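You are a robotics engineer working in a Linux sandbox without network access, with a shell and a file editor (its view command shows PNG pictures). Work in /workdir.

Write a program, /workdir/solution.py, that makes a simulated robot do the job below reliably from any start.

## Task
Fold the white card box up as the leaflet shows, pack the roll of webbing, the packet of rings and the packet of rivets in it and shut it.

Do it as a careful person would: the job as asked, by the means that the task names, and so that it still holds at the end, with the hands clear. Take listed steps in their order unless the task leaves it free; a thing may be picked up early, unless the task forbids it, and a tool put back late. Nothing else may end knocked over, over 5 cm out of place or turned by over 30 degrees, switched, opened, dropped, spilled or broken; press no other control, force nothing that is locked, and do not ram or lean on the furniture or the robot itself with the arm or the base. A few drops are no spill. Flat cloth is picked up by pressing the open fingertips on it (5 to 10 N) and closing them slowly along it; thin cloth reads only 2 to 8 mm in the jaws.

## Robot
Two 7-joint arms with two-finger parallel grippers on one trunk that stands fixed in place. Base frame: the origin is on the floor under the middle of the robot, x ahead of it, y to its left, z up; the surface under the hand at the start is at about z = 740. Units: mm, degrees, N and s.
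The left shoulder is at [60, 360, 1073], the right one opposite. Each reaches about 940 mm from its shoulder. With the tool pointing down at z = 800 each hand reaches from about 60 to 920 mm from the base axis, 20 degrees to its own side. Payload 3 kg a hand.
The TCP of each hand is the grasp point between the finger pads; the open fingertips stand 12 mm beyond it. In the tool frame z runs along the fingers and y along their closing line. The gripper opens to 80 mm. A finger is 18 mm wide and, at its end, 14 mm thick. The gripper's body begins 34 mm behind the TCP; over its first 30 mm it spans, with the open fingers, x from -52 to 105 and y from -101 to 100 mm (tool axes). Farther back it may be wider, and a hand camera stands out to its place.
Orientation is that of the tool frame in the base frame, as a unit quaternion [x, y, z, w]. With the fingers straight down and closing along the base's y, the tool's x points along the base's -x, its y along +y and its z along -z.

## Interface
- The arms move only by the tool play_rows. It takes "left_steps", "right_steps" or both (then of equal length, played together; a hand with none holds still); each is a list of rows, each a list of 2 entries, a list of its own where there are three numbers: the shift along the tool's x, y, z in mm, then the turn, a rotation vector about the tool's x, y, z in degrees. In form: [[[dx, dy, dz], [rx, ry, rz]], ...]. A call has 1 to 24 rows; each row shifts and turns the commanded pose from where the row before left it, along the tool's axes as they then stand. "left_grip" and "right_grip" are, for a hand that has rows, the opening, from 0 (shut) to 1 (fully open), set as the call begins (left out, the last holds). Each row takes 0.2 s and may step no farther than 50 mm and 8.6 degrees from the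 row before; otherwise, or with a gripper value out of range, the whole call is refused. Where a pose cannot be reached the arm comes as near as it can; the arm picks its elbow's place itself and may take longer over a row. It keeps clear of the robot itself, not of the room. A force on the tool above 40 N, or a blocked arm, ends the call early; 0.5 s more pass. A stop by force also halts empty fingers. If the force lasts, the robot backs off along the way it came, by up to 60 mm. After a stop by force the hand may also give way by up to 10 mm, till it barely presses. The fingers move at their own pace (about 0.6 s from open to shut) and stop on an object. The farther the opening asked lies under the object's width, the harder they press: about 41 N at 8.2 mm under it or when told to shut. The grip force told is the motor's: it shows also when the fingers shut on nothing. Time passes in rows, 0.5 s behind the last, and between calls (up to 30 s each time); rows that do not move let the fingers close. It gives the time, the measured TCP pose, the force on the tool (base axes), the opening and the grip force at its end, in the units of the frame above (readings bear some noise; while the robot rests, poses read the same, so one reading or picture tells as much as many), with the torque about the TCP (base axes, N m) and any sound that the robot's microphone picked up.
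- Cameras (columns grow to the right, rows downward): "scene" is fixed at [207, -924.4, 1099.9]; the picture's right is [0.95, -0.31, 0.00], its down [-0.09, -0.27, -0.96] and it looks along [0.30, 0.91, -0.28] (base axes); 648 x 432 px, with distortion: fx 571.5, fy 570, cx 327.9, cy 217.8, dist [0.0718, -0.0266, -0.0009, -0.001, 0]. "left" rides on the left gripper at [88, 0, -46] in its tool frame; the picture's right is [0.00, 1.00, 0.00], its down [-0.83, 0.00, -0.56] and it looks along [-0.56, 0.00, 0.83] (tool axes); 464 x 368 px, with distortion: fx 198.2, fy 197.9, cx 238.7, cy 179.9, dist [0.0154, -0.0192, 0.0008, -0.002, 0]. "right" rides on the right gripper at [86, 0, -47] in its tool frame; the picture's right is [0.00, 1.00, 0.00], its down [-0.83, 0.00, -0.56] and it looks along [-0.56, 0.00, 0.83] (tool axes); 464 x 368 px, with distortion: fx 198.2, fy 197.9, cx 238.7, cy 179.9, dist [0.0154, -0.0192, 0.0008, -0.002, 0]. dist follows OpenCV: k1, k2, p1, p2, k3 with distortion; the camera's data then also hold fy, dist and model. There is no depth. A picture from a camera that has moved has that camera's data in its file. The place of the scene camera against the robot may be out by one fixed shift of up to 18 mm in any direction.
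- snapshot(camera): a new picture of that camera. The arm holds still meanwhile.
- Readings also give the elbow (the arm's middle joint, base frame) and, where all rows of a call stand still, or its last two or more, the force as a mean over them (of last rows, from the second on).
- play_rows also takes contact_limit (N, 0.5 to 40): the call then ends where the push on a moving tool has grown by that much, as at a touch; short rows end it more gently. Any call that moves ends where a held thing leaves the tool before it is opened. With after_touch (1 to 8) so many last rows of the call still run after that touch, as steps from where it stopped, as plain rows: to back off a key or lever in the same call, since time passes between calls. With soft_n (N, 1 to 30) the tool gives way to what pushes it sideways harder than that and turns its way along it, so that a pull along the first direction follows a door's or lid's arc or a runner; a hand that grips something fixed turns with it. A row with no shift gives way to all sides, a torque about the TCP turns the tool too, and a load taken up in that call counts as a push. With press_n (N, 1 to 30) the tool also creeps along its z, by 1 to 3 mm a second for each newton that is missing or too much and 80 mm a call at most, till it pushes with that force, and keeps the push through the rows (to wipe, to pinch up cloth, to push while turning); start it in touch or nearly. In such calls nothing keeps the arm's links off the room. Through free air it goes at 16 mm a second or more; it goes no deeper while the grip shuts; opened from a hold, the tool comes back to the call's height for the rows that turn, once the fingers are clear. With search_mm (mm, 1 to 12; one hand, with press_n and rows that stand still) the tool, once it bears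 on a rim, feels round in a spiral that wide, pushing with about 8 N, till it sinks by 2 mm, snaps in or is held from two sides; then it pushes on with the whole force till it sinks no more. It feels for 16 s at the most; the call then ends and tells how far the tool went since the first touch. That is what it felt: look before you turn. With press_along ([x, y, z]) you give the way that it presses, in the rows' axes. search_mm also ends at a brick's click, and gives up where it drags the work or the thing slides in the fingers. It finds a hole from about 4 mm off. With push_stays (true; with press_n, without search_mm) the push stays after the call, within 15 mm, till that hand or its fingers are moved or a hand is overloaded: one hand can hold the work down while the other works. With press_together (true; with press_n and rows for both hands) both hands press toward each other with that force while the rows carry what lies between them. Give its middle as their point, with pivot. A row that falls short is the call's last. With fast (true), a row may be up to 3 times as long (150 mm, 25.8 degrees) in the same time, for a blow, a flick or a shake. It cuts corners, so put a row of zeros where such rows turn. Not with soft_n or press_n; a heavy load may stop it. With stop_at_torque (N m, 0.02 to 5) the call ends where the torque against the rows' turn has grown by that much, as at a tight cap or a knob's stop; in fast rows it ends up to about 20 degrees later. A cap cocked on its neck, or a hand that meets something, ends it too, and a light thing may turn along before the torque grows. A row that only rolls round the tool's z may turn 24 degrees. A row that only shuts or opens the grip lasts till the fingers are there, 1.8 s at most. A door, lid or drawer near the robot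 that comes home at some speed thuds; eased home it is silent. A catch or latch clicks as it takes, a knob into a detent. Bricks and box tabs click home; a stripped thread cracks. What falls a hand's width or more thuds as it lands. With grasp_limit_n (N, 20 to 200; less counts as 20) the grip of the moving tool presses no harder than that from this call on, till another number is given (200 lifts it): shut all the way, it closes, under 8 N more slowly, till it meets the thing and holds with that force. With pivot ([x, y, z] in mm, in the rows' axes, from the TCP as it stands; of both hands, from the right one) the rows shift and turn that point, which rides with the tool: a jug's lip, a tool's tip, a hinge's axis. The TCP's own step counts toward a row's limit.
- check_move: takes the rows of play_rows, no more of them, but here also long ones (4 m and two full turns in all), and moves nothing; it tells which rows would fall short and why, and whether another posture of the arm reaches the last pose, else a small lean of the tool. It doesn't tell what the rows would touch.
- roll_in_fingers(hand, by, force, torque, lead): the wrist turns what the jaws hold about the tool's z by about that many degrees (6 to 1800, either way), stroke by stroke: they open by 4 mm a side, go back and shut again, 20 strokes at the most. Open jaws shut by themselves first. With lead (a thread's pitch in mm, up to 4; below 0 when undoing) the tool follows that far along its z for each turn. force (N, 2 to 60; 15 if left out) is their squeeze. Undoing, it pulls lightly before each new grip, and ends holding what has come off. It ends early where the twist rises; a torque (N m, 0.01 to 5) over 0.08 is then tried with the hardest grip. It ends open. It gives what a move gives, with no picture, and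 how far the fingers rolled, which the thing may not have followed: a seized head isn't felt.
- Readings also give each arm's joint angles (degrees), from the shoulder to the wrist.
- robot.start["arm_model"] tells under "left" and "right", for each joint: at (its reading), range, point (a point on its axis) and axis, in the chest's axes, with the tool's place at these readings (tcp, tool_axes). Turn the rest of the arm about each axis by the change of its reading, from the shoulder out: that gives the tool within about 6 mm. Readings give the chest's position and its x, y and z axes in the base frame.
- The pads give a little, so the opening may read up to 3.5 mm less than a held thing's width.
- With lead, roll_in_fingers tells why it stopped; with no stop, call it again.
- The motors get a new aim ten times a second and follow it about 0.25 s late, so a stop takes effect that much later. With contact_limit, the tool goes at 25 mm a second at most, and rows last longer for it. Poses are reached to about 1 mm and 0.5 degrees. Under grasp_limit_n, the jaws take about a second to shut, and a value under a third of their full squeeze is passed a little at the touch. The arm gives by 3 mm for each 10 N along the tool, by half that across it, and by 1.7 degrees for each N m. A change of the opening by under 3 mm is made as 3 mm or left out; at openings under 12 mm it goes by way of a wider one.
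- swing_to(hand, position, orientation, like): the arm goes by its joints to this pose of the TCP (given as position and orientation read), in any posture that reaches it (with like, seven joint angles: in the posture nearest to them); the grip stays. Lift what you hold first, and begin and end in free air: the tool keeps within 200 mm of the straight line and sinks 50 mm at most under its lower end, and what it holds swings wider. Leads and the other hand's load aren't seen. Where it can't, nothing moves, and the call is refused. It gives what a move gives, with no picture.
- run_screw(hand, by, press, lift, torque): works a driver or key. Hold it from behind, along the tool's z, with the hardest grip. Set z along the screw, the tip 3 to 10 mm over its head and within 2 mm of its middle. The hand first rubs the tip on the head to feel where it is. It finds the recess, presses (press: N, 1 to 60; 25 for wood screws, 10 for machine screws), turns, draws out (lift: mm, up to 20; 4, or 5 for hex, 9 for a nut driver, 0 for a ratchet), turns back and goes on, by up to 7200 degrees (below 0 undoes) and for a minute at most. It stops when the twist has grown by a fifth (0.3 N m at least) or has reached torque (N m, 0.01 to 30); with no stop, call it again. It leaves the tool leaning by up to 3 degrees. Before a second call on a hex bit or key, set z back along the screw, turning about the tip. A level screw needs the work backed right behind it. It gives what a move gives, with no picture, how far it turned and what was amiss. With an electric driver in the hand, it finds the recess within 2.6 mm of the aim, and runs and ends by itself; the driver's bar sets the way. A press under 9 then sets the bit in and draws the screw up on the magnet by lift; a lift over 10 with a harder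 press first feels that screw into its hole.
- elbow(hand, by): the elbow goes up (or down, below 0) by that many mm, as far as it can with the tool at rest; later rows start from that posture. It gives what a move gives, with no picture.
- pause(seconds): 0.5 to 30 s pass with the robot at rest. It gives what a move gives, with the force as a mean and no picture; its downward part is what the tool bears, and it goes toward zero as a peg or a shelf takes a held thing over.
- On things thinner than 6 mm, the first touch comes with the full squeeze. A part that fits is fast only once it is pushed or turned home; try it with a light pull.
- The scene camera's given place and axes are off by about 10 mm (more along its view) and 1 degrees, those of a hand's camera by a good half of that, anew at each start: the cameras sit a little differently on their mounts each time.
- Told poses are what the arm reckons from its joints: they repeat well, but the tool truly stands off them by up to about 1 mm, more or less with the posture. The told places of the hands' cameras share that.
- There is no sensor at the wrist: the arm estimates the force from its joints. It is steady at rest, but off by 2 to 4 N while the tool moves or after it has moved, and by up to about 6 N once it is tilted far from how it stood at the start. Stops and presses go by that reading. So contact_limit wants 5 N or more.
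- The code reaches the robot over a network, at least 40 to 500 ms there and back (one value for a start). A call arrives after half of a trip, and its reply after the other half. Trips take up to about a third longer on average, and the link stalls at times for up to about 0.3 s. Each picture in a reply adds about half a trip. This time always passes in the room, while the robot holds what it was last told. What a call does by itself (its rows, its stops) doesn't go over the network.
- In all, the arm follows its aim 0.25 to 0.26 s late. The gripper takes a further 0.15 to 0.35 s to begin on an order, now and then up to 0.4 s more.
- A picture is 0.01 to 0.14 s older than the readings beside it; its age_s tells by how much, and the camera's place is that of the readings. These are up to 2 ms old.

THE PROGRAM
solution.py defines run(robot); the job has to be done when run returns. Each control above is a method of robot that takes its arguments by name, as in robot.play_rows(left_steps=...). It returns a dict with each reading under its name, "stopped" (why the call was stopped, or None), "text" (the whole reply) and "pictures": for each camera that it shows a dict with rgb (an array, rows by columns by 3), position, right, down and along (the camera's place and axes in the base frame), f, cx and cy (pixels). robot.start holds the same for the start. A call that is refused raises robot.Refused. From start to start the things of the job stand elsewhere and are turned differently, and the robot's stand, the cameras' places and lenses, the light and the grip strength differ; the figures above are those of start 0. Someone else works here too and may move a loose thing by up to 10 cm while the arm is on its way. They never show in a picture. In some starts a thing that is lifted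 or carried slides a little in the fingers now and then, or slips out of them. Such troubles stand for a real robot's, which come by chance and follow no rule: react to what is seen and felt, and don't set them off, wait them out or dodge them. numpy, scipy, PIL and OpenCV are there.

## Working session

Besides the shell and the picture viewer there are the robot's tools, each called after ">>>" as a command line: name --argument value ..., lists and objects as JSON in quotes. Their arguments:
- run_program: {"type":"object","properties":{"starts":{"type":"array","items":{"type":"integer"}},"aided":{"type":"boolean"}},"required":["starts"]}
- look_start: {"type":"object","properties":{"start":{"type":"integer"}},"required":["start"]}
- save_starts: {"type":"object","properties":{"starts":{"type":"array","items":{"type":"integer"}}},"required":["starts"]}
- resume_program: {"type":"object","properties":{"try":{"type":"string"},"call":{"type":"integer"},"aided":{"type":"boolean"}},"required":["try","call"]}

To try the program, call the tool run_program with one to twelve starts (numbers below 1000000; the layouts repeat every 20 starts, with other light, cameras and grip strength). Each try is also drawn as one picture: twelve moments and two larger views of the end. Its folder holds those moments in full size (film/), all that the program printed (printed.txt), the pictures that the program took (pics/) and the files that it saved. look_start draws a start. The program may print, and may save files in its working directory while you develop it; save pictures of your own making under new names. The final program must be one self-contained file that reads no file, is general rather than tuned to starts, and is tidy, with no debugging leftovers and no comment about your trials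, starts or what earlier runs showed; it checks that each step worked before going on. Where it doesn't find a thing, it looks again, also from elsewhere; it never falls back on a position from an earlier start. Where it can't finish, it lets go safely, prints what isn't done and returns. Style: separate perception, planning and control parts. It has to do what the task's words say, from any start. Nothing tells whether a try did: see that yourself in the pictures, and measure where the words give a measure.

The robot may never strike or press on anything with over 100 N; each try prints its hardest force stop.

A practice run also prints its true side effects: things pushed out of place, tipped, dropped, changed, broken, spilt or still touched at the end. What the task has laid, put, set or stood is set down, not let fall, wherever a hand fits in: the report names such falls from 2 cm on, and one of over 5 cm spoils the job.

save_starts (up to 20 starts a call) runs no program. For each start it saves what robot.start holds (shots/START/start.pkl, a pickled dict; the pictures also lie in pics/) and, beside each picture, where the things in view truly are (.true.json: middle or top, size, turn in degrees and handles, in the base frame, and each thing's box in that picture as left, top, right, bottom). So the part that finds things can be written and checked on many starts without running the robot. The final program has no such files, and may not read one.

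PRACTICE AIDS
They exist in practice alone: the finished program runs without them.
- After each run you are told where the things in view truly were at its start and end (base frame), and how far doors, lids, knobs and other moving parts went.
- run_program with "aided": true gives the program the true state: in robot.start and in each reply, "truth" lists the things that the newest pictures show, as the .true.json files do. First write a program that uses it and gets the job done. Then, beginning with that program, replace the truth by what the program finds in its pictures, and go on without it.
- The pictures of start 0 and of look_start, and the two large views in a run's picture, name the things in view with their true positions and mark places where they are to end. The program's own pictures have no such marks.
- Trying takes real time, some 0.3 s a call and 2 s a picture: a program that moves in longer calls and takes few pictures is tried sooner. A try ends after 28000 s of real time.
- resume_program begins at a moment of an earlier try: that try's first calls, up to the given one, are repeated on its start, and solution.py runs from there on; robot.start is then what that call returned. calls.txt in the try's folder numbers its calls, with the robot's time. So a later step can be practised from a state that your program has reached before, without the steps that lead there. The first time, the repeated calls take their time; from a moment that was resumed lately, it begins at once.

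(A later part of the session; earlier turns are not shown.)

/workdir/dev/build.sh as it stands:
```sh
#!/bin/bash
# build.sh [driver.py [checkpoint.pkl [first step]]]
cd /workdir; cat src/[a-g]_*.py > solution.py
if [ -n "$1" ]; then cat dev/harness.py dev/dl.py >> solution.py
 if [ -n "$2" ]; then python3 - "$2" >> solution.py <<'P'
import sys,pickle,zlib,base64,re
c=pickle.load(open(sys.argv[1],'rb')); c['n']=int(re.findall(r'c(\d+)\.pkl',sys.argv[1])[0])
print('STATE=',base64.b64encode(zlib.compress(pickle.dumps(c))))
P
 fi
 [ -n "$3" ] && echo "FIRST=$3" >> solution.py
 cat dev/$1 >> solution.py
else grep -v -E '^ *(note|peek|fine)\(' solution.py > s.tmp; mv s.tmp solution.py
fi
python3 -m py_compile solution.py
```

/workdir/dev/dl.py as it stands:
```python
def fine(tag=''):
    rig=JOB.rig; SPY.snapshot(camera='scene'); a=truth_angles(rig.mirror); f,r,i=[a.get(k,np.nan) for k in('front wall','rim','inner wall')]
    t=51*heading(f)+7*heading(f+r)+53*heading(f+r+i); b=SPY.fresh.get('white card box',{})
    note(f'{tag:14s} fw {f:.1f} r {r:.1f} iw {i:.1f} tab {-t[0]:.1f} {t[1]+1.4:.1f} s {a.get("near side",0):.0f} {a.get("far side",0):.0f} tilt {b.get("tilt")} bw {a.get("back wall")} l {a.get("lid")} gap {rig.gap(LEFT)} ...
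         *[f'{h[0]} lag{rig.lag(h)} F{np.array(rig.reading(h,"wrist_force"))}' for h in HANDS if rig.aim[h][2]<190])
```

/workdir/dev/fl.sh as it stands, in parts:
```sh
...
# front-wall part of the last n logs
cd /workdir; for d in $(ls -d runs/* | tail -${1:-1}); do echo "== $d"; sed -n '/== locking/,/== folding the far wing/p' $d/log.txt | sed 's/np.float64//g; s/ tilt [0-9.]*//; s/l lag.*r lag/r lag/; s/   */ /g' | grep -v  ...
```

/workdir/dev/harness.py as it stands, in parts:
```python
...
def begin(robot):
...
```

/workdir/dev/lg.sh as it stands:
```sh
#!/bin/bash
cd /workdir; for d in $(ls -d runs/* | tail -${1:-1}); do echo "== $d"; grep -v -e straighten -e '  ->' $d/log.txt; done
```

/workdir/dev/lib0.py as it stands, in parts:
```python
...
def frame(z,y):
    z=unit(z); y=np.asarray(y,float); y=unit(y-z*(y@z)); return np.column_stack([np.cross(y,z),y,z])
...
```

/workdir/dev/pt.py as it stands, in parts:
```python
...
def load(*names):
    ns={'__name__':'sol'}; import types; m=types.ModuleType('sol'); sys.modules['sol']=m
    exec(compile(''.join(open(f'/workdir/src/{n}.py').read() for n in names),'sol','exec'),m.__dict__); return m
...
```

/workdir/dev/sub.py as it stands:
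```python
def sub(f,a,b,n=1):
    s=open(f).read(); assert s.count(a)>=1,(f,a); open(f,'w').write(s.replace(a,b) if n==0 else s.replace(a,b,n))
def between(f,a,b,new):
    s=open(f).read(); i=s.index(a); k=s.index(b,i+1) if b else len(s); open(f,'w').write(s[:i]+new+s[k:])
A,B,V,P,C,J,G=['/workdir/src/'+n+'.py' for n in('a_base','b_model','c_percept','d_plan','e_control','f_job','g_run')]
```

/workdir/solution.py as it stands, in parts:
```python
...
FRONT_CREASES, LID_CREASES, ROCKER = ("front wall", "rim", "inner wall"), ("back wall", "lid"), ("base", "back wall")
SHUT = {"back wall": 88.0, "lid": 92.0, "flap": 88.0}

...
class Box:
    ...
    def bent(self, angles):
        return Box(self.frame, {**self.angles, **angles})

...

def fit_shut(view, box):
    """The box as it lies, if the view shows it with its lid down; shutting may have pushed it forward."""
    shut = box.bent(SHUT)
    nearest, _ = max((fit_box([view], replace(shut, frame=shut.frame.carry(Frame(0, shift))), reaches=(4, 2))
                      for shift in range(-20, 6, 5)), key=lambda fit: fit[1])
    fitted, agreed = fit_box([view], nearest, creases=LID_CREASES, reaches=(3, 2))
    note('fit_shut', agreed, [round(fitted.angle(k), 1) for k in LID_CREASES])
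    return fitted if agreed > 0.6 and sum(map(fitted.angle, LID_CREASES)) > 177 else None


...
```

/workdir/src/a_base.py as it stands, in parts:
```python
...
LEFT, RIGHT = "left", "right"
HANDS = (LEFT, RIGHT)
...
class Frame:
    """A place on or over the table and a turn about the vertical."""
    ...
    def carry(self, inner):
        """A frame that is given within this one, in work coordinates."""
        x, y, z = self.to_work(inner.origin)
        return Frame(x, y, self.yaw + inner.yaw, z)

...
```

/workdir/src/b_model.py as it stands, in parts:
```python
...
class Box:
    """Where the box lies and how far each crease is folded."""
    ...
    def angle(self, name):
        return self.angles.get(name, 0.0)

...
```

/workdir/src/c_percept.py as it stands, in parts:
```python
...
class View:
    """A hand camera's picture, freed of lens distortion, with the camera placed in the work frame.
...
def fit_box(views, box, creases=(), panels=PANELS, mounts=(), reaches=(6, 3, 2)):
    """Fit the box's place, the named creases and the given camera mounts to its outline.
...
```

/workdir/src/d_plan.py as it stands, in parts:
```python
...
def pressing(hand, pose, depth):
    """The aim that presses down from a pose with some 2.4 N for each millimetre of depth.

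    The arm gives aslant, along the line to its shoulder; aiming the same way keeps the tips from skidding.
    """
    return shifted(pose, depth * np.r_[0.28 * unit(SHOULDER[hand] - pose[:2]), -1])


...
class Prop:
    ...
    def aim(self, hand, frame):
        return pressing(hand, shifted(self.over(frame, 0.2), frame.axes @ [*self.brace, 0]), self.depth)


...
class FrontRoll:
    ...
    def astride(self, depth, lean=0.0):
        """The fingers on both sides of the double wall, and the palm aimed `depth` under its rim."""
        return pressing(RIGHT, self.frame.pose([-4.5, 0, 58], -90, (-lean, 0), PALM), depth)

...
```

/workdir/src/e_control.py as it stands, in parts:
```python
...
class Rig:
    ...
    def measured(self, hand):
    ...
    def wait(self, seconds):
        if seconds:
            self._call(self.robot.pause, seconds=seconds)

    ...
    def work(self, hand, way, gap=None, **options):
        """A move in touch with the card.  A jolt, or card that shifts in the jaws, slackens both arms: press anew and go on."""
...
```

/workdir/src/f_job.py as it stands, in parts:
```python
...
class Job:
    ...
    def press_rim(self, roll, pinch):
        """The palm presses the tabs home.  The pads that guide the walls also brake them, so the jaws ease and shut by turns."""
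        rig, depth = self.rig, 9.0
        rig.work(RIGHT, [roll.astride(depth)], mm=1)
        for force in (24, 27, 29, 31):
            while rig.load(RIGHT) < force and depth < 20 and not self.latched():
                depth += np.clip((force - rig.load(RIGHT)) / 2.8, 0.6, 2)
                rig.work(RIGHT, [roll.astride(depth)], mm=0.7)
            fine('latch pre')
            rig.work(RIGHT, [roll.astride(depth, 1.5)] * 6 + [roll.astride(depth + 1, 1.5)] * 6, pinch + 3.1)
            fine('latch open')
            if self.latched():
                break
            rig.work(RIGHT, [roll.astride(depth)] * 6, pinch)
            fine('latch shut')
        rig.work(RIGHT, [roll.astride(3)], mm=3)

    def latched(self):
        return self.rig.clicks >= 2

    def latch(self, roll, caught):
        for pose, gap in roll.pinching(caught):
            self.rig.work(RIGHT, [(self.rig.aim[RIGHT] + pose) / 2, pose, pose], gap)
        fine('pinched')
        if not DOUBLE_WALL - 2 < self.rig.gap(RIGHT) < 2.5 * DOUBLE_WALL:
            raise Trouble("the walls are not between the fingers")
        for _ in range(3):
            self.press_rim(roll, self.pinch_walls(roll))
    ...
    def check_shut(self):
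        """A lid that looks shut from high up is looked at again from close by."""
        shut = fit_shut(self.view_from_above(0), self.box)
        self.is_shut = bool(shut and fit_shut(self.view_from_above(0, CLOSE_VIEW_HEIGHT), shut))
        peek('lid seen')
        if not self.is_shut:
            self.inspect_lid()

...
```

```bash
cd /workdir; cat > dev/e_seat.py <<'E'
PEEK=0
def run(robot):
    j=begin(robot); rig=j.rig
    # aim as left by the latch
    rig.aim={h:rig.measured(h) for h in HANDS}
    fine('start')
    p=rig.aim[RIGHT]
    rig.work(RIGHT,[p]*5,16); fine('open16')
    for k in (1,2,3):
        rig.work(RIGHT,[pressing(RIGHT,p,k)]*4); fine(f'deeper {k}')
    rig.work(RIGHT,[pressing(RIGHT,p,-8)],mm=3); fine('up')
    rig.work(RIGHT,[pressing(RIGHT,p,-14)]*3,60); rig.wait(10); fine('free')
E
ls runs/127_start34/c2*.pkl; bash dev/build.sh e_seat.py runs/127_start34/c279.pkl; sed -n '342,346p' runs/127_start34/calls.txt
```

```text
runs/127_start34/c212.pkl
runs/127_start34/c231.pkl
runs/127_start34/c261.pkl
runs/127_start34/c279.pkl
342 647.3 s snapshot
343 650.9 s play_rows
344 651.0 s snapshot
345 652.4 s play_rows
346 655.0 s play_rows
```

>>> resume_program --try "127_start34" --call 343 --aided true

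```text
start 34: the program ran to its end; ended at 673 s after 14 calls; force stops 3, the hardest at 40 N; side effects: set box back is still touched; picture: runs/128_start34/film.png
truly, at the start (base frame, mm): white card box middle [443.0, -92.0, 741.0], turned -13.0 degrees; roll of webbing middle [371.0, -347.0, 750.0], turned -65.0 degrees; white card box inside top [444.0, -90.0, 743.0], turned -13.0 degrees; packet of rings middle [647.0, -286.0, 750.0], turned 109.0 degrees; packet of rivets middle [654.0, 347.0, 750.0], turned -61.0 degrees; white card box right front ear middle [532.0, -228.0, 741.0], turned to -0.0 degrees (shut 90.0, open 0.0); white card box lid middle [492.0, 122.0, 741.0], turned to 0.0 degrees (shut 90.0, open 0.0); white card box right lid wing middle [597.0, 101.0, 741.0], turned to 0.0 degrees (shut 90.0, open 0.0); white card box inner wall middle [406.0, -257.0, 741.0], turned to -0.0 degrees (shut 90.0, open 0.0); white card box lid flap middle [514.0, 222.0, 741.0], turned to 0.0 degrees (shut 90.0, open 0.0); white card box wall top middle [412.0, -230.0, 741.0], turned to -0.0 degrees (shut 90.0, open 0.0); white card box back wall middle [468.0, 18.0, 741.0], turned to -0.0 degrees (shut 90.0, open 0.0); leaflet middle [781.0, 27.0, 873.0], turned -90.0 degrees; white card box right back ear middle [582.0, -9.0, 741.0], turned to 0.0 degrees (shut 90.0, open 0.0); white card box front wall middle [418.0, -201.0, 741.0], turned to -0.0 degrees (shut 90.0, open 0.0); white card box left lid wing middle [388.0, 149.0, 741.0], turned to 0.0 degrees (shut 90.0, open 0.0)
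truly, at the end (base frame, mm): white card box middle [462.0, -105.0, 741.0], turned -5.0 degrees; roll of webbing middle [403.0, -456.0, 750.0], turned -65.0 degrees; white card box inside top [462.0, -103.0, 743.0], turned -5.0 degrees; packet of rings middle [693.0, -320.0, 750.0], turned 109.0 degrees; packet of rivets middle [654.0, 347.0, 750.0], turned -61.0 degrees; white card box inner wall middle [455.0, -184.0, 768.0], turned to 92.3 degrees (shut 90.0, open 0.0); white card box front wall middle [455.0, -191.0, 767.0], turned to 89.4 degrees (shut 90.0, open 0.0); white card box back wall middle [472.0, 7.0, 741.0], turned to -0.0 degrees (shut 90.0, open 0.0); white card box wall top middle [455.0, -188.0, 793.0], turned to 86.9 degrees (shut 90.0, open 0.0); white card box right front ear middle [517.0, -193.0, 767.0], turned to 89.6 degrees (shut 90.0, open 0.0); white card box right back ear middle [532.0, -26.0, 767.0], turned to 87.0 degrees (shut 90.0, open 0.0); white card box left back ear middle [407.0, -15.0, 767.0], turned to 87.8 degrees (shut 90.0, open 0.0); white card box lid middle [481.0, 114.0, 742.0], turned to 0.2 degrees (shut 90.0, open 0.0); white card box right side middle [554.0, -112.0, 767.0], turned to 89.6 degrees (shut 90.0, open 0.0); white card box left side middle [371.0, -97.0, 767.0], turned to 89.7 degrees (shut 90.0, open 0.0); white card box right lid wing middle [588.0, 108.0, 742.0], turned to 0.2 degrees (shut 90.0, open 0.0)
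truly, parts that move: white card box right front ear turns from 90 (shut) to 0 (open) degrees: -0 at the start, -47.3 to 164.9 on the way, 89.6 at the end; white card box lid turns from 90 (shut) to 0 (open) degrees: 0 at the start, -0.1 to 0.2 on the way, 0.2 at the end; white card box right lid wing turns from 90 (shut) to 0 (open) degrees: 0 at the start, 0 to 0.3 on the way, 0.2 at the end; white card box inner wall turns from 90 (shut) to 0 (open) degrees: -0 at the start, -0 to 134.3 on the way, 92.3 at the end; white card box lid flap turns from 90 (shut) to 0 (open) degrees: 0 at the start, 0 to 0 on the way, 0 at the end; white card box wall top turns from 90 (shut) to 0 (open) degrees: -0 at the start, -0.5 to 88.3 on the way, 86.9 at the end; white card box back wall turns from 90 (shut) to 0 (open) degrees: -0 at the start, -0.5 to 1.7 on the way, -0 at the end; white card box right back ear turns from 90 (shut) to 0 (open) degrees: 0 at the start, -53.9 to 164.1 on the way, 87 at the end
```

```bash
cd /workdir; bash dev/lg.sh | sed -e 's/tilt.*gap/gap/' | cut -c1-200
```

```text
== runs/128_start34
[280] start          fw 89.7 r 80.6 iw 99.7 tab 6.6 0.6 s 90 90 gap 69.9 9.7 g 3.0 clicks 0 l lag[0. 0. 0.] F[ 1.2  0.7 19.2] r lag[0. 0. 0.] F[ 0.  -1.2 23.7]
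[282] open16         fw 89.6 r 79.2 iw 99.8 tab 7.8 0.8 s 90 90 gap 69.9 15.7 g 0.0 clicks 0 l lag[0. 0. 0.] F[ 0.4  1.1 19.8] r lag[ 0.5 -0.5  0.4] F[-0.6 -0.1  0.3]
[284] deeper 1       fw 90.5 r 83.0 iw 97.4 tab 6.6 0.2 s 90 90 gap 69.9 15.7 g 0.1 clicks 0 l lag[0. 0. 0.] F[ 1.1  0.6 19.2] r lag[1.  0.8 0.8] F[ 3.7 -2.6 22.9]
[286] deeper 2       fw 90.5 r 86.7 iw 93.8 tab 6.5 -0.3 s 90 90 gap 69.9 15.7 g 0.0 clicks 0 l lag[-0.1  0.   0. ] F[ 1.   0.6 19.4] r lag[1.1 1.  1.4] F[ 3.9 -0.6 24.2]
[288] deeper 3       fw 90.5 r 88.3 iw 92.2 tab 6.5 -0.4 s 90 90 gap 69.9 15.7 g 0.1 clicks 0 l lag[-0.1  0.   0. ] F[ 1.   0.5 19.3] r lag[1.2 1.2 2.2] F[ 4.1 -0.8 24.8]
[290] up             fw 89.5 r 86.9 iw 92.3 tab 7.7 -0.1 s 90 90 gap 69.9 15.7 g 0.1 clicks 0 l lag[-0.1 -0.1  0. ] F[ 0.7  0.8 19.3] r lag[-2.9 -1.1 -8.3] F[-1.4 -1.3  2.5]
[293] free           fw 89.4 r 86.9 iw 92.3 tab 7.7 -0.1 s 90 90 gap 69.9 59.6 g 0.1 clicks 0 l lag[-0.1 -0.1  0. ] F[ 0.3  0.9 19.8] r lag[-3.1 -0.7 -8.9] F[ 0.4  0.2 -0.6]
```

```bash
cd /workdir/dev; python3 - <<'E'
from sub import *
sub(J,'''            if self.latched():
                break
            rig.work(RIGHT, [roll.astride(depth)] * 6, pinch)
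            fine('latch shut')
        rig.work(RIGHT, [roll.astride(3)], mm=3)
''','''            if self.latched():
                self.seat_tabs(roll, depth)
                break
            rig.work(RIGHT, [roll.astride(depth)] * 6, pinch)
            fine('latch shut')
        rig.work(RIGHT, [roll.astride(3)], mm=3)

    def seat_tabs(self, roll, depth):
        """The tabs click a millimetre or two before they are right down."""
        self.rig.work(RIGHT, [self.rig.aim[RIGHT]] * 5, 16)
        for more in (1.5, 2.5, 3.5, 4.5):
            self.rig.work(RIGHT, [roll.astride(depth + more, 1.5)] * 4)
            if self.rig.load(RIGHT) > 27:
                break
        fine('seated')
''')
E
cat pt.py; cat > t13.py <<'E'
import glob,pickle,sys,numpy as np
from pt import *
S=load('a_base','b_model','c_percept'); S.note=lambda *a:None
from dataclasses import replace
def view(d): return S.View(d['pic'],d['pose'],d['gap'],d['mirror'],d['mount'])
def fs(view,box,backs):
    nearest,_=max((S.fit_box([view],S.Box(box.frame.carry(S.Frame(0,shift)),{**box.angles,**S.SHUT,'back wall':b}),reaches=(4,2)) for shift in range(-20,6,5) for b in backs),key=lambda f:f[1])
    f,a=S.fit_box([view],nearest,creases=S.LID_CREASES,reaches=(3,2)); return f,a
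for r in sorted(glob.glob('../runs/12[127]_*')):
    L=[l for l in open(r+'/log.txt') if 'fit_shut' in l]
    out=[]
    for l in L:
        n=int(l[1:l.index(']')]); d=pickle.load(open(f'{r}/v{n:03d}.pkl','rb')); v=view(d); b=S.Box(S.Frame(*d['box'][:3]),d['box'][3])
        (f1,a1),(f2,a2)=fs(v,b,(88,)),fs(v,b,(87.5,90.5))
        out.append(f"{a1:.2f}->{a2:.2f} ({f2.angle('back wall'):.1f},{f2.angle('lid'):.1f})")
    print(r[8:],d['angles'].get('back wall'),d['angles'].get('lid'),out)
E
python3 t13.py
```

```text
import pickle,sys,time,json,numpy as np
np.set_printoptions(precision=2,suppress=True,linewidth=200)
def load(*names):
    ns={'__name__':'sol'}; import types; m=types.ModuleType('sol'); sys.modules['sol']=m
    exec(compile(''.join(open(f'/workdir/src/{n}.py').read() for n in names),'sol','exec'),m.__dict__); return m
S=load('a_base','b_model','c_percept')
from scipy.spatial.transform import Rotation as Rot
def pose_of(rep,k,m=1):
    M=np.diag([1.,m,1]); p=M@np.array(rep[k+'_position'],float)-[0,0,740]; R=M@Rot.from_quat(rep[k+'_orientation']).as_matrix()@M
    u=-R[:,2]; t=np.hypot(*u[:2]); l=u[:2]/max(t,1e-9)*np.degrees(np.arctan2(t,u[2]))
    x=S.rotation([-l[1],l[0],0]).T@R[:,0]; return np.r_[p,S.bearing(x),l]
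def view(f,mounts,m=1):
    p,t,rep=pickle.load(open(f,'rb'))
    if 'left_position' not in rep:
        n=f.split('/')[-1][:-4]; k='left' if n[0]=='l' or n[1]=='L' else 'right'
        R=np.array([p['right'],p['down'],p['along']]).T@np.array([[0,1,0],[-.828,0,-.561],[-.561,0,.828]])
        rep={k+'_position':p['position']-R@[86,0,-46],k+'_orientation':Rot.from_matrix(R).as_quat(),k+'_finger_gap':80 if n in('l1','r1','cL0','cF0') else 0}
    else: k=min(('left','right'),key=lambda k:np.linalg.norm(np.array(rep[k+'_position'])-p['position']))
    v=S.View(p,pose_of(rep,k,m),rep[k+'_finger_gap'],m,mounts[k]); v.truth={x['name']:x for x in (t.get('things',t) if isinstance(t,dict) else t or [])}; return v
def draw(v,box=None,sc=2,reach=3):
    import cv2
    im=v.rgb.copy(); im[~v.usable]*=.5; im=cv2.resize(im.astype(np.uint8),None,fx=sc,fy=sc,interpolation=cv2.INTER_CUBIC)
    if box:
        for c in box.slabs().values(): cv2.polylines(im,[(((v.project(c[1])+.5)*sc-.5)*16).astype(np.int32)],True,(0,120,255),1,cv2.LINE_AA,4)
        for p in S.match_outline(v,box,reach).found: cv2.circle(im,tuple(((p+.5)*sc-.5).round().astype(int)),1,(255,0,0),-1)
    return im
def save(ims,cols,name='a'):
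    from PIL import Image
    h,w=ims[0].shape[:2]; G=np.zeros((h*((len(ims)+cols-1)//cols),w*cols,3),np.uint8)
    for k,i in enumerate(ims): G[k//cols*h:k//cols*h+i.shape[0],k%cols*w:k%cols*w+i.shape[1]]=i
    Image.fromarray(G).save(f'/workdir/view/{name}.png')
def vload(f):
    d=pickle.load(open(f,'rb')); v=S.View(d['pic'],d['pose'],d['gap'],d['mirror'],d['mount']); v.d=d
    v.box=d['box'] and S.Box(S.Frame(*d['box'][:3]),d['box'][3]); v.true=d['angles']; return v
121_start20 90.2 92.1 ['0.82->0.82 (89.8,92.0)', '0.86->0.86 (88.8,92.0)']
121_start22 90.2 92.1 []
121_start23 87.5 92.2 ['0.77->0.77 (88.0,92.0)', '0.98->0.98 (87.7,92.0)']
121_start26 87.5 92.2 ['0.70->0.70 (87.8,92.0)', '0.96->0.96 (88.4,92.0)']
121_start28 87.5 92.2 []
121_start39 87.5 91.9 ['0.80->0.82 (87.7,92.2)', '0.78->0.78 (86.6,92.0)']
122_start22 89.7 92.6 ['0.78->0.78 (90.0,92.1)', '0.87->0.87 (89.4,92.0)']
122_start28 89.7 92.6 []
122_start29 87.5 92.0 ['0.72->0.72 (87.4,92.0)', '0.97->0.97 (86.0,91.7)']
122_start30 87.5 93.0 ['0.70->0.70 (88.0,92.2)', '0.97->0.97 (87.1,92.0)']
122_start31 87.4 91.6 ['0.78->0.79 (87.7,92.0)', '0.92->0.92 (88.1,92.0)']
122_start32 87.5 91.9 ['0.79->0.79 (87.9,92.0)', '0.99->0.99 (86.8,92.0)']
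127_start28 87.5 92.4 ['0.85->0.85 (87.6,92.0)', '0.98->0.98 (86.9,92.0)']
127_start33 90.4 92.0 ['0.77->0.77 (90.4,92.1)', '0.90->0.90 (89.4,92.0)']
127_start34 90.1 92.2 ['0.69->0.69 (90.6,92.0)', '0.56->0.85 (91.3,92.0)', '0.78->0.78 (90.6,92.0)', '0.83->0.89 (91.2,91.6)']
127_start35 87.5 92.1 ['0.76->0.76 (87.6,92.0)', '1.00->1.00 (87.2,92.0)']
127_start37 87.5 92.9 ['0.89->0.89 (87.8,92.0)', '0.95->0.95 (86.9,92.0)']
127_start38 87.4 91.7 ['0.82->0.81 (87.6,92.0)', '1.00->1.00 (87.2,92.0)']
```

```bash
cd /workdir/dev; python3 - <<'E'
from sub import *
between(V,'def fit_shut(view, box):','    fitted, agreed = fit_box([view], nearest','''def fit_shut(view, box):
    """The box as it lies, if the view shows it with its lid down; shutting may have pushed it forward."""
    guesses = (replace(box.bent(angles), frame=box.frame.carry(Frame(0, shift))) for angles in SHUT for shift in range(-20, 6, 5))
    nearest, _ = max((fit_box([view], guess, reaches=(4, 2)) for guess in guesses), key=lambda fit: fit[1])
''')
sub(B,'SHUT = {"back wall": 88.0, "lid": 92.0, "flap": 88.0}','SHUT = [{"back wall": back, "lid": 92.0, "flap": 88.0} for back in (87.5, 90.5)]')
E
grep -n SHUT ../src/*.py; cd ..; bash dev/build.sh; python3 -m pyflakes solution.py 2>&1 | head; wc -l solution.py; awk 'length>130' solution.py | wc -l; grep -n -E '\b(note|peek|fine)\(' solution.py; python3 - <<'E'
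import ast,re
s=open('/workdir/solution.py').read(); t=ast.parse(s)
names=[]
for n in ast.walk(t):
    if isinstance(n,(ast.FunctionDef,ast.ClassDef)): names.append(n.name)
for n in t.body:
    if isinstance(n,ast.Assign):
        names+= [x.id for tg in n.targets for x in ast.walk(tg) if isinstance(x,ast.Name)]
    if isinstance(n,(ast.Import,ast.ImportFrom)): names+=[a.asname or a.name for a in n.names]
print([n for n in set(names) if len(re.findall(r'\b'+n+r'\b',s))<2])
E
```

```text
../src/b_model.py:21:SHUT = [{"back wall": back, "lid": 92.0, "flap": 88.0} for back in (87.5, 90.5)]
../src/c_percept.py:326:    guesses = (replace(box.bent(angles), frame=box.frame.carry(Frame(0, shift))) for angles in SHUT for shift in range(-20, 6, 5))
python3.13: No module named pyflakes
2228 solution.py
5
['run']
```

```bash
cd /workdir; cp solution.py dev/final_0410.py; rm -rf src_final_0410; cp -r src src_final_0410
```

```text
(no output)
```

>>> run_program --starts '[120,121,122,123,124,125,126,127,128,129]'

```text
start 120: the program ran to its end; ended at 1160 s after 530 calls; force stops 0; side effects: none; picture: runs/129_start120/film.png
truly, at the start (base frame, mm): white card box middle [493.0, -50.0, 741.0], turned 0.0 degrees; roll of webbing middle [401.0, -391.0, 750.0], turned 9.0 degrees; white card box inside top [493.0, -48.0, 743.0], turned 0.0 degrees; packet of rings middle [683.0, -334.0, 750.0], turned 109.0 degrees; packet of rivets middle [546.0, 404.0, 750.0], turned -165.0 degrees; white card box right lid wing middle [600.0, 173.0, 741.0], turned to 0.0 degrees (shut 90.0, open 0.0); white card box right back ear middle [610.0, 62.0, 741.0], turned to 0.0 degrees (shut 90.0, open 0.0); white card box lid middle [493.0, 170.0,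 741.0], turned to 0.0 degrees (shut 90.0, open 0.0); white card box back wall middle [493.0, 63.0, 741.0], turned to -0.0 degrees (shut 90.0, open 0.0); leaflet middle [842.0, 75.0, 873.0], turned -75.0 degrees; white card box lid flap middle [494.0, 272.0, 741.0], turned to 0.0 degrees (shut 90.0, open 0.0); white card box right side middle [610.0, -50.0, 741.0], turned to 0.0 degrees (shut 90.0, open 0.0); white card box inner wall middle [492.0, -219.0, 741.0], turned to -0.0 degrees (shut 90.0, open 0.0); white card box left lid wing middle [387.0, 173.0, 741.0], turned to 0.0 degrees (shut 90.0, open 0.0); white card box wall top middle [492.0, -191.0, 741.0], turned to -0.0 degrees (shut 90.0, open 0.0); white card box right front ear middle [609.0, -162.0, 741.0], turned to -0.0 degrees (shut 90.0, open 0.0)
truly, at the end (base frame, mm): white card box middle [504.0, -108.0, 741.0], turned -10.0 degrees; roll of webbing middle [463.0, -110.0, 753.0], turned -31.0 degrees; white card box inside top [505.0, -107.0, 743.0], turned -10.0 degrees; packet of rings middle [514.0, -56.0, 753.0], turned -10.0 degrees; packet of rivets middle [538.0, -137.0, 753.0], turned 170.0 degrees; white card box wall top middle [490.0, -191.0, 793.0], turned to 86.4 degrees (shut 90.0, open 0.0); white card box front wall middle [489.0, -194.0, 767.0], turned to 89.4 degrees (shut 90.0, open 0.0); white card box inner wall middle [490.0, -187.0, 768.0], turned to 92.8 degrees (shut 90.0, open 0.0); white card box lid middle [505.0, -103.0, 789.0], turned to 92.4 degrees (shut 90.0, open 0.0); white card box right lid wing middle [591.0, -121.0, 769.0], turned to 88.0 degrees (shut 90.0, open 0.0); white card box right side middle [595.0, -124.0, 767.0], turned to 89.5 degrees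 (shut 90.0, open 0.0); white card box left lid wing middle [421.0, -91.0, 769.0], turned to 94.7 degrees (shut 90.0, open 0.0); white card box left side middle [414.0, -92.0, 767.0], turned to 90.2 degrees (shut 90.0, open 0.0); suitcase wheel middle [550.0, -645.0, 746.0], turned -90.0 degrees; axle pin middle [460.0, -670.0, 766.0], turned -90.0 degrees; white card box right back ear middle [581.0, -37.0, 767.0], turned to 89.6 degrees (shut 90.0, open 0.0)
truly, parts that move: white card box right lid wing turns from 90 (shut) to 0 (open) degrees: 0 at the start, 0 to 166.5 on the way, 88 at the end; white card box right back ear turns from 90 (shut) to 0 (open) degrees: 0 at the start, -52.9 to 164.3 on the way, 89.6 at the end; white card box lid turns from 90 (shut) to 0 (open) degrees: 0 at the start, -0.7 to 92.4 on the way, 92.4 at the end; white card box back wall turns from 90 (shut) to 0 (open) degrees: -0 at the start, -0.1 to 90.5 on the way, 89.9 at the end; white card box lid flap turns from 90 (shut) to 0 (open) degrees: 0 at the start, 0 to 144.1 on the way, 87.8 at the end; white card box right side turns from 90 (shut) to 0 (open) degrees: 0 at the start, 0 to 153.1 on the way, 89.5 at the end; white card box inner wall turns from 90 (shut) to 0 (open) degrees: -0 at the start, -0 to 128.8 on the way, 92.8 at the end; white card box left lid wing turns from 90 (shut) to 0 (open) degrees: 0 at the start, 0 to 169.3 on the way, 94.7 at the end
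The box is folded, packed and shut.

start 121: the program ran to its end; ended at 1187 s after 567 calls; force stops 1, the hardest at 40 N; side effects: none; picture: runs/129_start121/film.png
truly, at the start (base frame, mm): white card box middle [481.0, -182.0, 741.0], turned 4.0 degrees; roll of webbing middle [531.0, -434.0, 750.0], turned -3.0 degrees; white card box inside top [481.0, -180.0, 743.0], turned 4.0 degrees; packet of rings middle [301.0, -443.0, 750.0], turned 101.0 degrees; packet of rivets middle [322.0, 281.0, 750.0], turned 104.0 degrees; leaflet middle [746.0, 41.0, 873.0], turned -93.0 degrees; white card box right back ear middle [590.0, -62.0, 741.0], turned to 0.0 degrees (shut 90.0, open 0.0); white card box right lid wing middle [571.0, 48.0, 741.0], turned to 0.0 degrees (shut 90.0, open 0.0); white card box inner wall middle [494.0, -351.0, 741.0], turned to -0.0 degrees (shut 90.0, open 0.0); white card box wall top middle [492.0, -323.0, 741.0], turned to -0.0 degrees (shut 90.0, open 0.0); white card box left front ear middle [373.0, -303.0, 741.0], turned to -0.0 degrees (shut 90.0, open 0.0); white card box front wall middle [490.0, -294.0, 741.0], turned to -0.0 degrees (shut 90.0, open 0.0); white card box right side middle [598.0, -174.0, 741.0], turned to 0.0 degrees (shut 90.0, open 0.0); white card box back wall middle [473.0, -70.0, 741.0], turned to -0.0 degrees (shut 90.0, open 0.0); white card box lid middle [465.0, 37.0, 741.0], turned to 0.0 degrees (shut 90.0, open 0.0); white card box right front ear middle [606.0, -286.0, 741.0], turned to -0.0 degrees (shut 90.0, open 0.0)
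truly, at the end (base frame, mm): white card box middle [465.0, -104.0, 741.0], turned -10.0 degrees; roll of webbing middle [424.0, -106.0, 753.0], turned -42.0 degrees; white card box inside top [465.0, -103.0, 743.0], turned -10.0 degrees; packet of rings middle [473.0, -56.0, 753.0], turned -10.0 degrees; packet of rivets middle [498.0, -135.0, 753.0], turned 170.0 degrees; white card box wall top middle [450.0, -186.0, 793.0], turned to 87.8 degrees (shut 90.0, open 0.0); white card box front wall middle [449.0, -190.0, 767.0], turned to 89.4 degrees (shut 90.0, open 0.0); white card box inner wall middle [451.0, -183.0, 768.0], turned to 91.4 degrees (shut 90.0, open 0.0); white card box lid middle [465.0, -99.0, 789.0], turned to 92.2 degrees (shut 90.0, open 0.0); white card box right side middle [555.0, -120.0, 767.0], turned to 89.5 degrees (shut 90.0, open 0.0); white card box right lid wing middle [551.0, -117.0, 769.0], turned to 88.0 degrees (shut 90.0, open 0.0); white card box left lid wing middle [379.0, -87.0, 769.0], turned to 88.0 degrees (shut 90.0, open 0.0); white card box left side middle [375.0, -88.0, 767.0], turned to 90.1 degrees (shut 90.0, open 0.0); white card box right back ear middle [541.0, -33.0, 767.0], turned to 89.7 degrees (shut 90.0, open 0.0); white card box back wall middle [480.0, -19.0, 767.0], turned to 90.2 degrees (shut 90.0, open 0.0); white card box left back ear middle [417.0, -11.0, 767.0], turned to 89.7 degrees (shut 90.0, open 0.0)
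truly, parts that move: white card box right back ear turns from 90 (shut) to 0 (open) degrees: 0 at the start, -53.5 to 164 on the way, 89.7 at the end; white card box right lid wing turns from 90 (shut) to 0 (open) degrees: 0 at the start, 0 to 167.4 on the way, 88 at the end; white card box inner wall turns from 90 (shut) to 0 (open) degrees: -0 at the start, -0 to 132.2 on the way, 91.4 at the end; white card box wall top turns from 90 (shut) to 0 (open) degrees: -0 at the start, -0.6 to 89.8 on the way, 87.8 at the end; white card box left front ear turns from 90 (shut) to 0 (open) degrees: -0 at the start, -46.4 to 163.7 on the way, 89.6 at the end; white card box front wall turns from 90 (shut) to 0 (open) degrees: -0 at the start, -0.1 to 90.5 on the way, 89.4 at the end; white card box right side turns from 90 (shut) to 0 (open) degrees: 0 at the start, 0 to 153.2 on the way, 89.5 at the end; white card box back wall turns from 90 (shut) to 0 (open) degrees: -0 at the start, -0.1 to 90.5 on the way, 90.2 at the end
The box is folded, packed and shut.

start 122: the program ran to its end; ended at 1149 s after 534 calls; force stops 0; side effects: none; picture: runs/129_start122/film.png
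truly, at the start (base frame, mm): white card box middle [535.0, -139.0, 741.0], turned 12.0 degrees; roll of webbing middle [731.0, -374.0, 750.0], turned 117.0 degrees; white card box inside top [535.0, -137.0, 743.0], turned 12.0 degrees; packet of rings middle [555.0, -487.0, 750.0], turned -157.0 degrees; packet of rivets middle [637.0, 241.0, 750.0], turned -74.0 degrees; white card box inner wall middle [569.0, -305.0, 741.0], turned to -0.0 degrees (shut 90.0, open 0.0); white card box wall top middle [563.0, -277.0, 741.0], turned to -0.0 degrees (shut 90.0, open 0.0); white card box left front ear middle [443.0, -273.0, 741.0], turned to -0.0 degrees (shut 90.0, open 0.0); white card box front wall middle [558.0, -249.0, 741.0], turned to -0.0 degrees (shut 90.0, open 0.0); white card box lid middle [491.0, 76.0, 741.0], turned to 0.0 degrees (shut 90.0, open 0.0); white card box left lid wing middle [386.0, 57.0, 741.0], turned to 0.0 degrees (shut 90.0, open 0.0); white card box back wall middle [513.0, -29.0, 741.0], turned to -0.0 degrees (shut 90.0, open 0.0); white card box lid flap middle [470.0, 176.0, 741.0], turned to 0.0 degrees (shut 90.0, open 0.0); white card box right lid wing middle [595.0, 100.0, 741.0], turned to 0.0 degrees (shut 90.0, open 0.0); white card box left back ear middle [398.0, -53.0, 741.0], turned to 0.0 degrees (shut 90.0, open 0.0); white card box right back ear middle [627.0, -6.0, 741.0], turned to 0.0 degrees (shut 90.0, open 0.0)
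truly, at the end (base frame, mm): white card box middle [495.0, -104.0, 741.0], turned -11.0 degrees; roll of webbing middle [456.0, -106.0, 753.0], turned 75.0 degrees; white card box inside top [495.0, -103.0, 743.0], turned -11.0 degrees; packet of rings middle [506.0, -53.0, 753.0], turned 169.0 degrees; packet of rivets middle [527.0, -133.0, 753.0], turned -11.0 degrees; white card box wall top middle [478.0, -186.0, 793.0], turned to 87.2 degrees (shut 90.0, open 0.0); white card box front wall middle [478.0, -189.0, 767.0], turned to 89.4 degrees (shut 90.0, open 0.0); white card box inner wall middle [479.0, -182.0, 768.0], turned to 92.0 degrees (shut 90.0, open 0.0); white card box lid middle [496.0, -100.0, 789.0], turned to 91.9 degrees (shut 90.0, open 0.0); white card box right lid wing middle [581.0, -119.0, 769.0], turned to 88.0 degrees (shut 90.0, open 0.0); white card box right side middle [585.0, -122.0, 767.0], turned to 89.5 degrees (shut 90.0, open 0.0); white card box left lid wing middle [409.0, -85.0, 769.0], turned to 88.0 degrees (shut 90.0, open 0.0); white card box left side middle [405.0, -87.0, 767.0], turned to 90.2 degrees (shut 90.0, open 0.0); white card box right back ear middle [573.0, -35.0, 767.0], turned to 90.2 degrees (shut 90.0, open 0.0); white card box back wall middle [511.0, -20.0, 767.0], turned to 90.5 degrees (shut 90.0, open 0.0); white card box left back ear middle [449.0, -10.0, 767.0], turned to 90.0 degrees (shut 90.0, open 0.0)
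truly, parts that move: white card box inner wall turns from 90 (shut) to 0 (open) degrees: -0 at the start, -0 to 125.6 on the way, 92 at the end; white card box wall top turns from 90 (shut) to 0 (open) degrees: -0 at the start, -0.5 to 88.6 on the way, 87.2 at the end; white card box left front ear turns from 90 (shut) to 0 (open) degrees: -0 at the start, -46.3 to 165.6 on the way, 89.6 at the end; white card box front wall turns from 90 (shut) to 0 (open) degrees: -0 at the start, -0.1 to 90.5 on the way, 89.4 at the end; white card box lid turns from 90 (shut) to 0 (open) degrees: 0 at the start, -0.7 to 91.9 on the way, 91.9 at the end; white card box left lid wing turns from 90 (shut) to 0 (open) degrees: 0 at the start, -0.1 to 166.3 on the way, 88 at the end; white card box back wall turns from 90 (shut) to 0 (open) degrees: -0 at the start, -0.1 to 90.6 on the way, 90.5 at the end; white card box lid flap turns from 90 (shut) to 0 (open) degrees: 0 at the start, 0 to 145.1 on the way, 88.4 at the end
packing the roll of webbing: the fingers came down on something beside the roll of webbing
The box is folded, packed and shut.

start 123: the program ran to its end; ended at 1251 s after 503 calls; force stops 0; side effects: none; picture: runs/129_start123/film.png
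truly, at the start (base frame, mm): white card box middle [465.0, -39.0, 741.0], turned 13.0 degrees; roll of webbing middle [454.0, -477.0, 750.0], turned -52.0 degrees; white card box inside top [465.0, -37.0, 743.0], turned 13.0 degrees; packet of rings middle [567.0, -290.0, 750.0], turned -40.0 degrees; packet of rivets middle [556.0, 406.0, 750.0], turned -83.0 degrees; white card box inner wall middle [503.0, -204.0, 741.0], turned to -0.0 degrees (shut 90.0, open 0.0); white card box back wall middle [440.0, 70.0, 741.0], turned to -0.0 degrees (shut 90.0, open 0.0); white card box right back ear middle [555.0, 96.0, 741.0], turned to 0.0 degrees (shut 90.0, open 0.0); white card box wall top middle [497.0, -177.0, 741.0], turned to -0.0 degrees (shut 90.0, open 0.0); white card box lid middle [416.0, 175.0, 741.0], turned to -0.0 degrees (shut 90.0, open 0.0); white card box right side middle [580.0, -13.0, 741.0], turned to 0.0 degrees (shut 90.0, open 0.0); white card box front wall middle [491.0, -149.0, 741.0], turned to -0.0 degrees (shut 90.0, open 0.0); white card box right lid wing middle [520.0, 202.0, 741.0], turned to 0.0 degrees (shut 90.0, open 0.0); white card box left front ear middle [377.0, -175.0, 741.0], turned to -0.0 degrees (shut 90.0, open 0.0); white card box left back ear middle [326.0, 44.0, 741.0], turned to 0.0 degrees (shut 90.0, open 0.0); white card box left side middle [351.0, -65.0, 741.0], turned to 0.0 degrees (shut 90.0, open 0.0)
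truly, at the end (base frame, mm): white card box middle [510.0, -105.0, 741.0], turned -10.0 degrees; roll of webbing middle [469.0, -110.0, 753.0], turned -92.0 degrees; white card box inside top [510.0, -103.0, 743.0], turned -10.0 degrees; packet of rings middle [520.0, -55.0, 753.0], turned -10.0 degrees; packet of rivets middle [547.0, -135.0, 753.0], turned -11.0 degrees; white card box wall top middle [495.0, -187.0, 793.0], turned to 88.6 degrees (shut 90.0, open 0.0); white card box front wall middle [495.0, -191.0, 767.0], turned to 89.4 degrees (shut 90.0, open 0.0); white card box inner wall middle [496.0, -184.0, 768.0], turned to 90.6 degrees (shut 90.0, open 0.0); white card box lid middle [511.0, -100.0, 789.0], turned to 92.3 degrees (shut 90.0, open 0.0); white card box right lid wing middle [597.0, -118.0, 769.0], turned to 88.0 degrees (shut 90.0, open 0.0); white card box right side middle [600.0, -121.0, 767.0], turned to 89.5 degrees (shut 90.0, open 0.0); white card box left lid wing middle [424.0, -87.0, 769.0], turned to 88.0 degrees (shut 90.0, open 0.0); white card box left side middle [420.0, -89.0, 767.0], turned to 90.1 degrees (shut 90.0, open 0.0); suitcase wheel middle [550.0, -645.0, 746.0], turned -90.0 degrees; axle pin middle [460.0, -670.0, 766.0], turned -90.0 degrees; suitcase wheel middle [645.0, -645.0, 746.0], turned -90.0 degrees
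truly, parts that move: white card box inner wall turns from 90 (shut) to 0 (open) degrees: -0 at the start, -0 to 121.7 on the way, 90.6 at the end; white card box back wall turns from 90 (shut) to 0 (open) degrees: -0 at the start, -0 to 90.5 on the way, 90.1 at the end; white card box right back ear turns from 90 (shut) to 0 (open) degrees: 0 at the start, -52.6 to 163.1 on the way, 89.7 at the end; white card box wall top turns from 90 (shut) to 0 (open) degrees: -0 at the start, -0.4 to 89.7 on the way, 88.6 at the end; white card box lid turns from 90 (shut) to 0 (open) degrees: -0 at the start, -0.8 to 92.3 on the way, 92.3 at the end; white card box right side turns from 90 (shut) to 0 (open) degrees: 0 at the start, 0 to 153 on the way, 89.5 at the end; white card box front wall turns from 90 (shut) to 0 (open) degrees: -0 at the start, -0.1 to 90.5 on the way, 89.4 at the end; white card box right lid wing turns from 90 (shut) to 0 (open) degrees: 0 at the start, 0 to 164.7 on the way, 88 at the end
The box is folded, packed and shut.

start 124: the program ran to its end; ended at 1247 s after 510 calls; force stops 1, the hardest at 40 N; side effects: none; picture: runs/129_start124/film.png
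truly, at the start (base frame, mm): white card box middle [475.0, 110.0, 741.0], turned 157.0 degrees; roll of webbing middle [356.0, -367.0, 750.0], turned 50.0 degrees; white card box inside top [474.0, 108.0, 743.0], turned 157.0 degrees; packet of rings middle [470.0, -269.0, 750.0], turned 89.0 degrees; packet of rivets middle [663.0, 385.0, 750.0], turned 170.0 degrees; white card box front wall middle [518.0, 213.0, 741.0], turned to -0.0 degrees (shut 90.0, open 0.0); white card box wall top middle [529.0, 240.0, 741.0], turned to -0.0 degrees (shut 90.0, open 0.0); white card box inner wall middle [540.0, 266.0, 741.0], turned to -0.0 degrees (shut 90.0, open 0.0); white card box left front ear middle [626.0, 168.0, 741.0], turned to -0.0 degrees (shut 90.0, open 0.0); white card box left side middle [583.0, 64.0, 741.0], turned to 0.0 degrees (shut 90.0, open 0.0); white card box right front ear middle [410.0, 259.0, 741.0], turned to -0.0 degrees (shut 90.0, open 0.0); white card box left lid wing middle [487.0, -137.0, 741.0], turned to 0.0 degrees (shut 90.0, open 0.0); white card box right side middle [367.0, 155.0, 741.0], turned to 0.0 degrees (shut 90.0, open 0.0); white card box back wall middle [431.0, 6.0, 741.0], turned to -0.0 degrees (shut 90.0, open 0.0); white card box left back ear middle [539.0, -39.0, 741.0], turned to 0.0 degrees (shut 90.0, open 0.0); white card box lid flap middle [350.0, -187.0, 741.0], turned to 0.0 degrees (shut 90.0, open 0.0)
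truly, at the end (base frame, mm): white card box inside top [467.0, 108.0, 743.0], turned -168.0 degrees; white card box wall top middle [450.0, 192.0, 793.0], turned to 87.1 degrees (shut 90.0, open 0.0); white card box front wall middle [449.0, 195.0, 767.0], turned to 89.4 degrees (shut 90.0, open 0.0); white card box lid flap middle [451.0, 184.0, 773.0], turned to 87.6 degrees (shut 90.0, open 0.0); white card box inner wall middle [450.0, 188.0, 768.0], turned to 92.1 degrees (shut 90.0, open 0.0); white card box lid middle [468.0, 103.0, 793.0], turned to 92.0 degrees (shut 90.0, open 0.0); white card box left lid wing middle [553.0, 124.0, 773.0], turned to 88.0 degrees (shut 90.0, open 0.0); white card box left side middle [556.0, 128.0, 767.0], turned to 89.5 degrees (shut 90.0, open 0.0); white card box right lid wing middle [381.0, 89.0, 773.0], turned to 88.0 degrees (shut 90.0, open 0.0); white card box right side middle [377.0, 91.0, 767.0], turned to 90.0 degrees (shut 90.0, open 0.0); white card box back wall middle [484.0, 24.0, 767.0], turned to 87.5 degrees (shut 90.0, open 0.0); suitcase wheel middle [500.0, -695.0, 746.0], turned -90.0 degrees; suitcase wheel middle [595.0, -695.0, 746.0], turned -90.0 degrees; axle pin middle [410.0, -720.0, 766.0], turned -90.0 degrees; calculator middle [870.0, 400.0, 750.0], turned -98.0 degrees
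truly, parts that move: white card box front wall turns from 90 (shut) to 0 (open) degrees: -0 at the start, -0.1 to 90.6 on the way, 89.4 at the end; white card box wall top turns from 90 (shut) to 0 (open) degrees: -0 at the start, -0.5 to 89.2 on the way, 87.1 at the end; white card box inner wall turns from 90 (shut) to 0 (open) degrees: -0 at the start, -0 to 127.7 on the way, 92.1 at the end; white card box left front ear turns from 90 (shut) to 0 (open) degrees: -0 at the start, -46.9 to 162.5 on the way, 89.6 at the end; white card box left side turns from 90 (shut) to 0 (open) degrees: 0 at the start, 0 to 153 on the way, 89.5 at the end; white card box right front ear turns from 90 (shut) to 0 (open) degrees: -0 at the start, -46.8 to 166.3 on the way, 89.6 at the end; white card box left lid wing turns from 90 (shut) to 0 (open) degrees: 0 at the start, 0 to 166 on the way, 88 at the end; white card box right side turns from 90 (shut) to 0 (open) degrees: 0 at the start, 0 to 153.1 on the way, 90 at the end
folding the near wing: the box seems to have moved
The box is folded, packed and shut.

start 125: the program ran to its end; ended at 1248 s after 563 calls; force stops 1, the hardest at 40 N; side effects: none; picture: runs/129_start125/film.png
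truly, at the start (base frame, mm): white card box middle [440.0, -10.0, 741.0], turned 12.0 degrees; roll of webbing middle [361.0, -285.0, 750.0], turned 133.0 degrees; white card box inside top [440.0, -9.0, 743.0], turned 12.0 degrees; packet of rings middle [471.0, -335.0, 750.0], turned -102.0 degrees; packet of rivets middle [575.0, 432.0, 750.0], turned 141.0 degrees; leaflet middle [742.0, 150.0, 873.0], turned -101.0 degrees; white card box inner wall middle [477.0, -176.0, 741.0], turned to -0.0 degrees (shut 90.0, open 0.0); white card box right back ear middle [531.0, 124.0, 741.0], turned to 0.0 degrees (shut 90.0, open 0.0); white card box right lid wing middle [497.0, 230.0, 741.0], turned to 0.0 degrees (shut 90.0, open 0.0); white card box wall top middle [470.0, -148.0, 741.0], turned to -0.0 degrees (shut 90.0, open 0.0); white card box front wall middle [464.0, -120.0, 741.0], turned to -0.0 degrees (shut 90.0, open 0.0); white card box lid middle [393.0, 204.0, 741.0], turned to 0.0 degrees (shut 90.0, open 0.0); white card box back wall middle [416.0, 99.0, 741.0], turned to -0.0 degrees (shut 90.0, open 0.0); white card box right front ear middle [579.0, -95.0, 741.0], turned to -0.0 degrees (shut 90.0, open 0.0); white card box left front ear middle [350.0, -145.0, 741.0], turned to -0.0 degrees (shut 90.0, open 0.0); white card box right side middle [555.0, 15.0, 741.0], turned to 0.0 degrees (shut 90.0, open 0.0)
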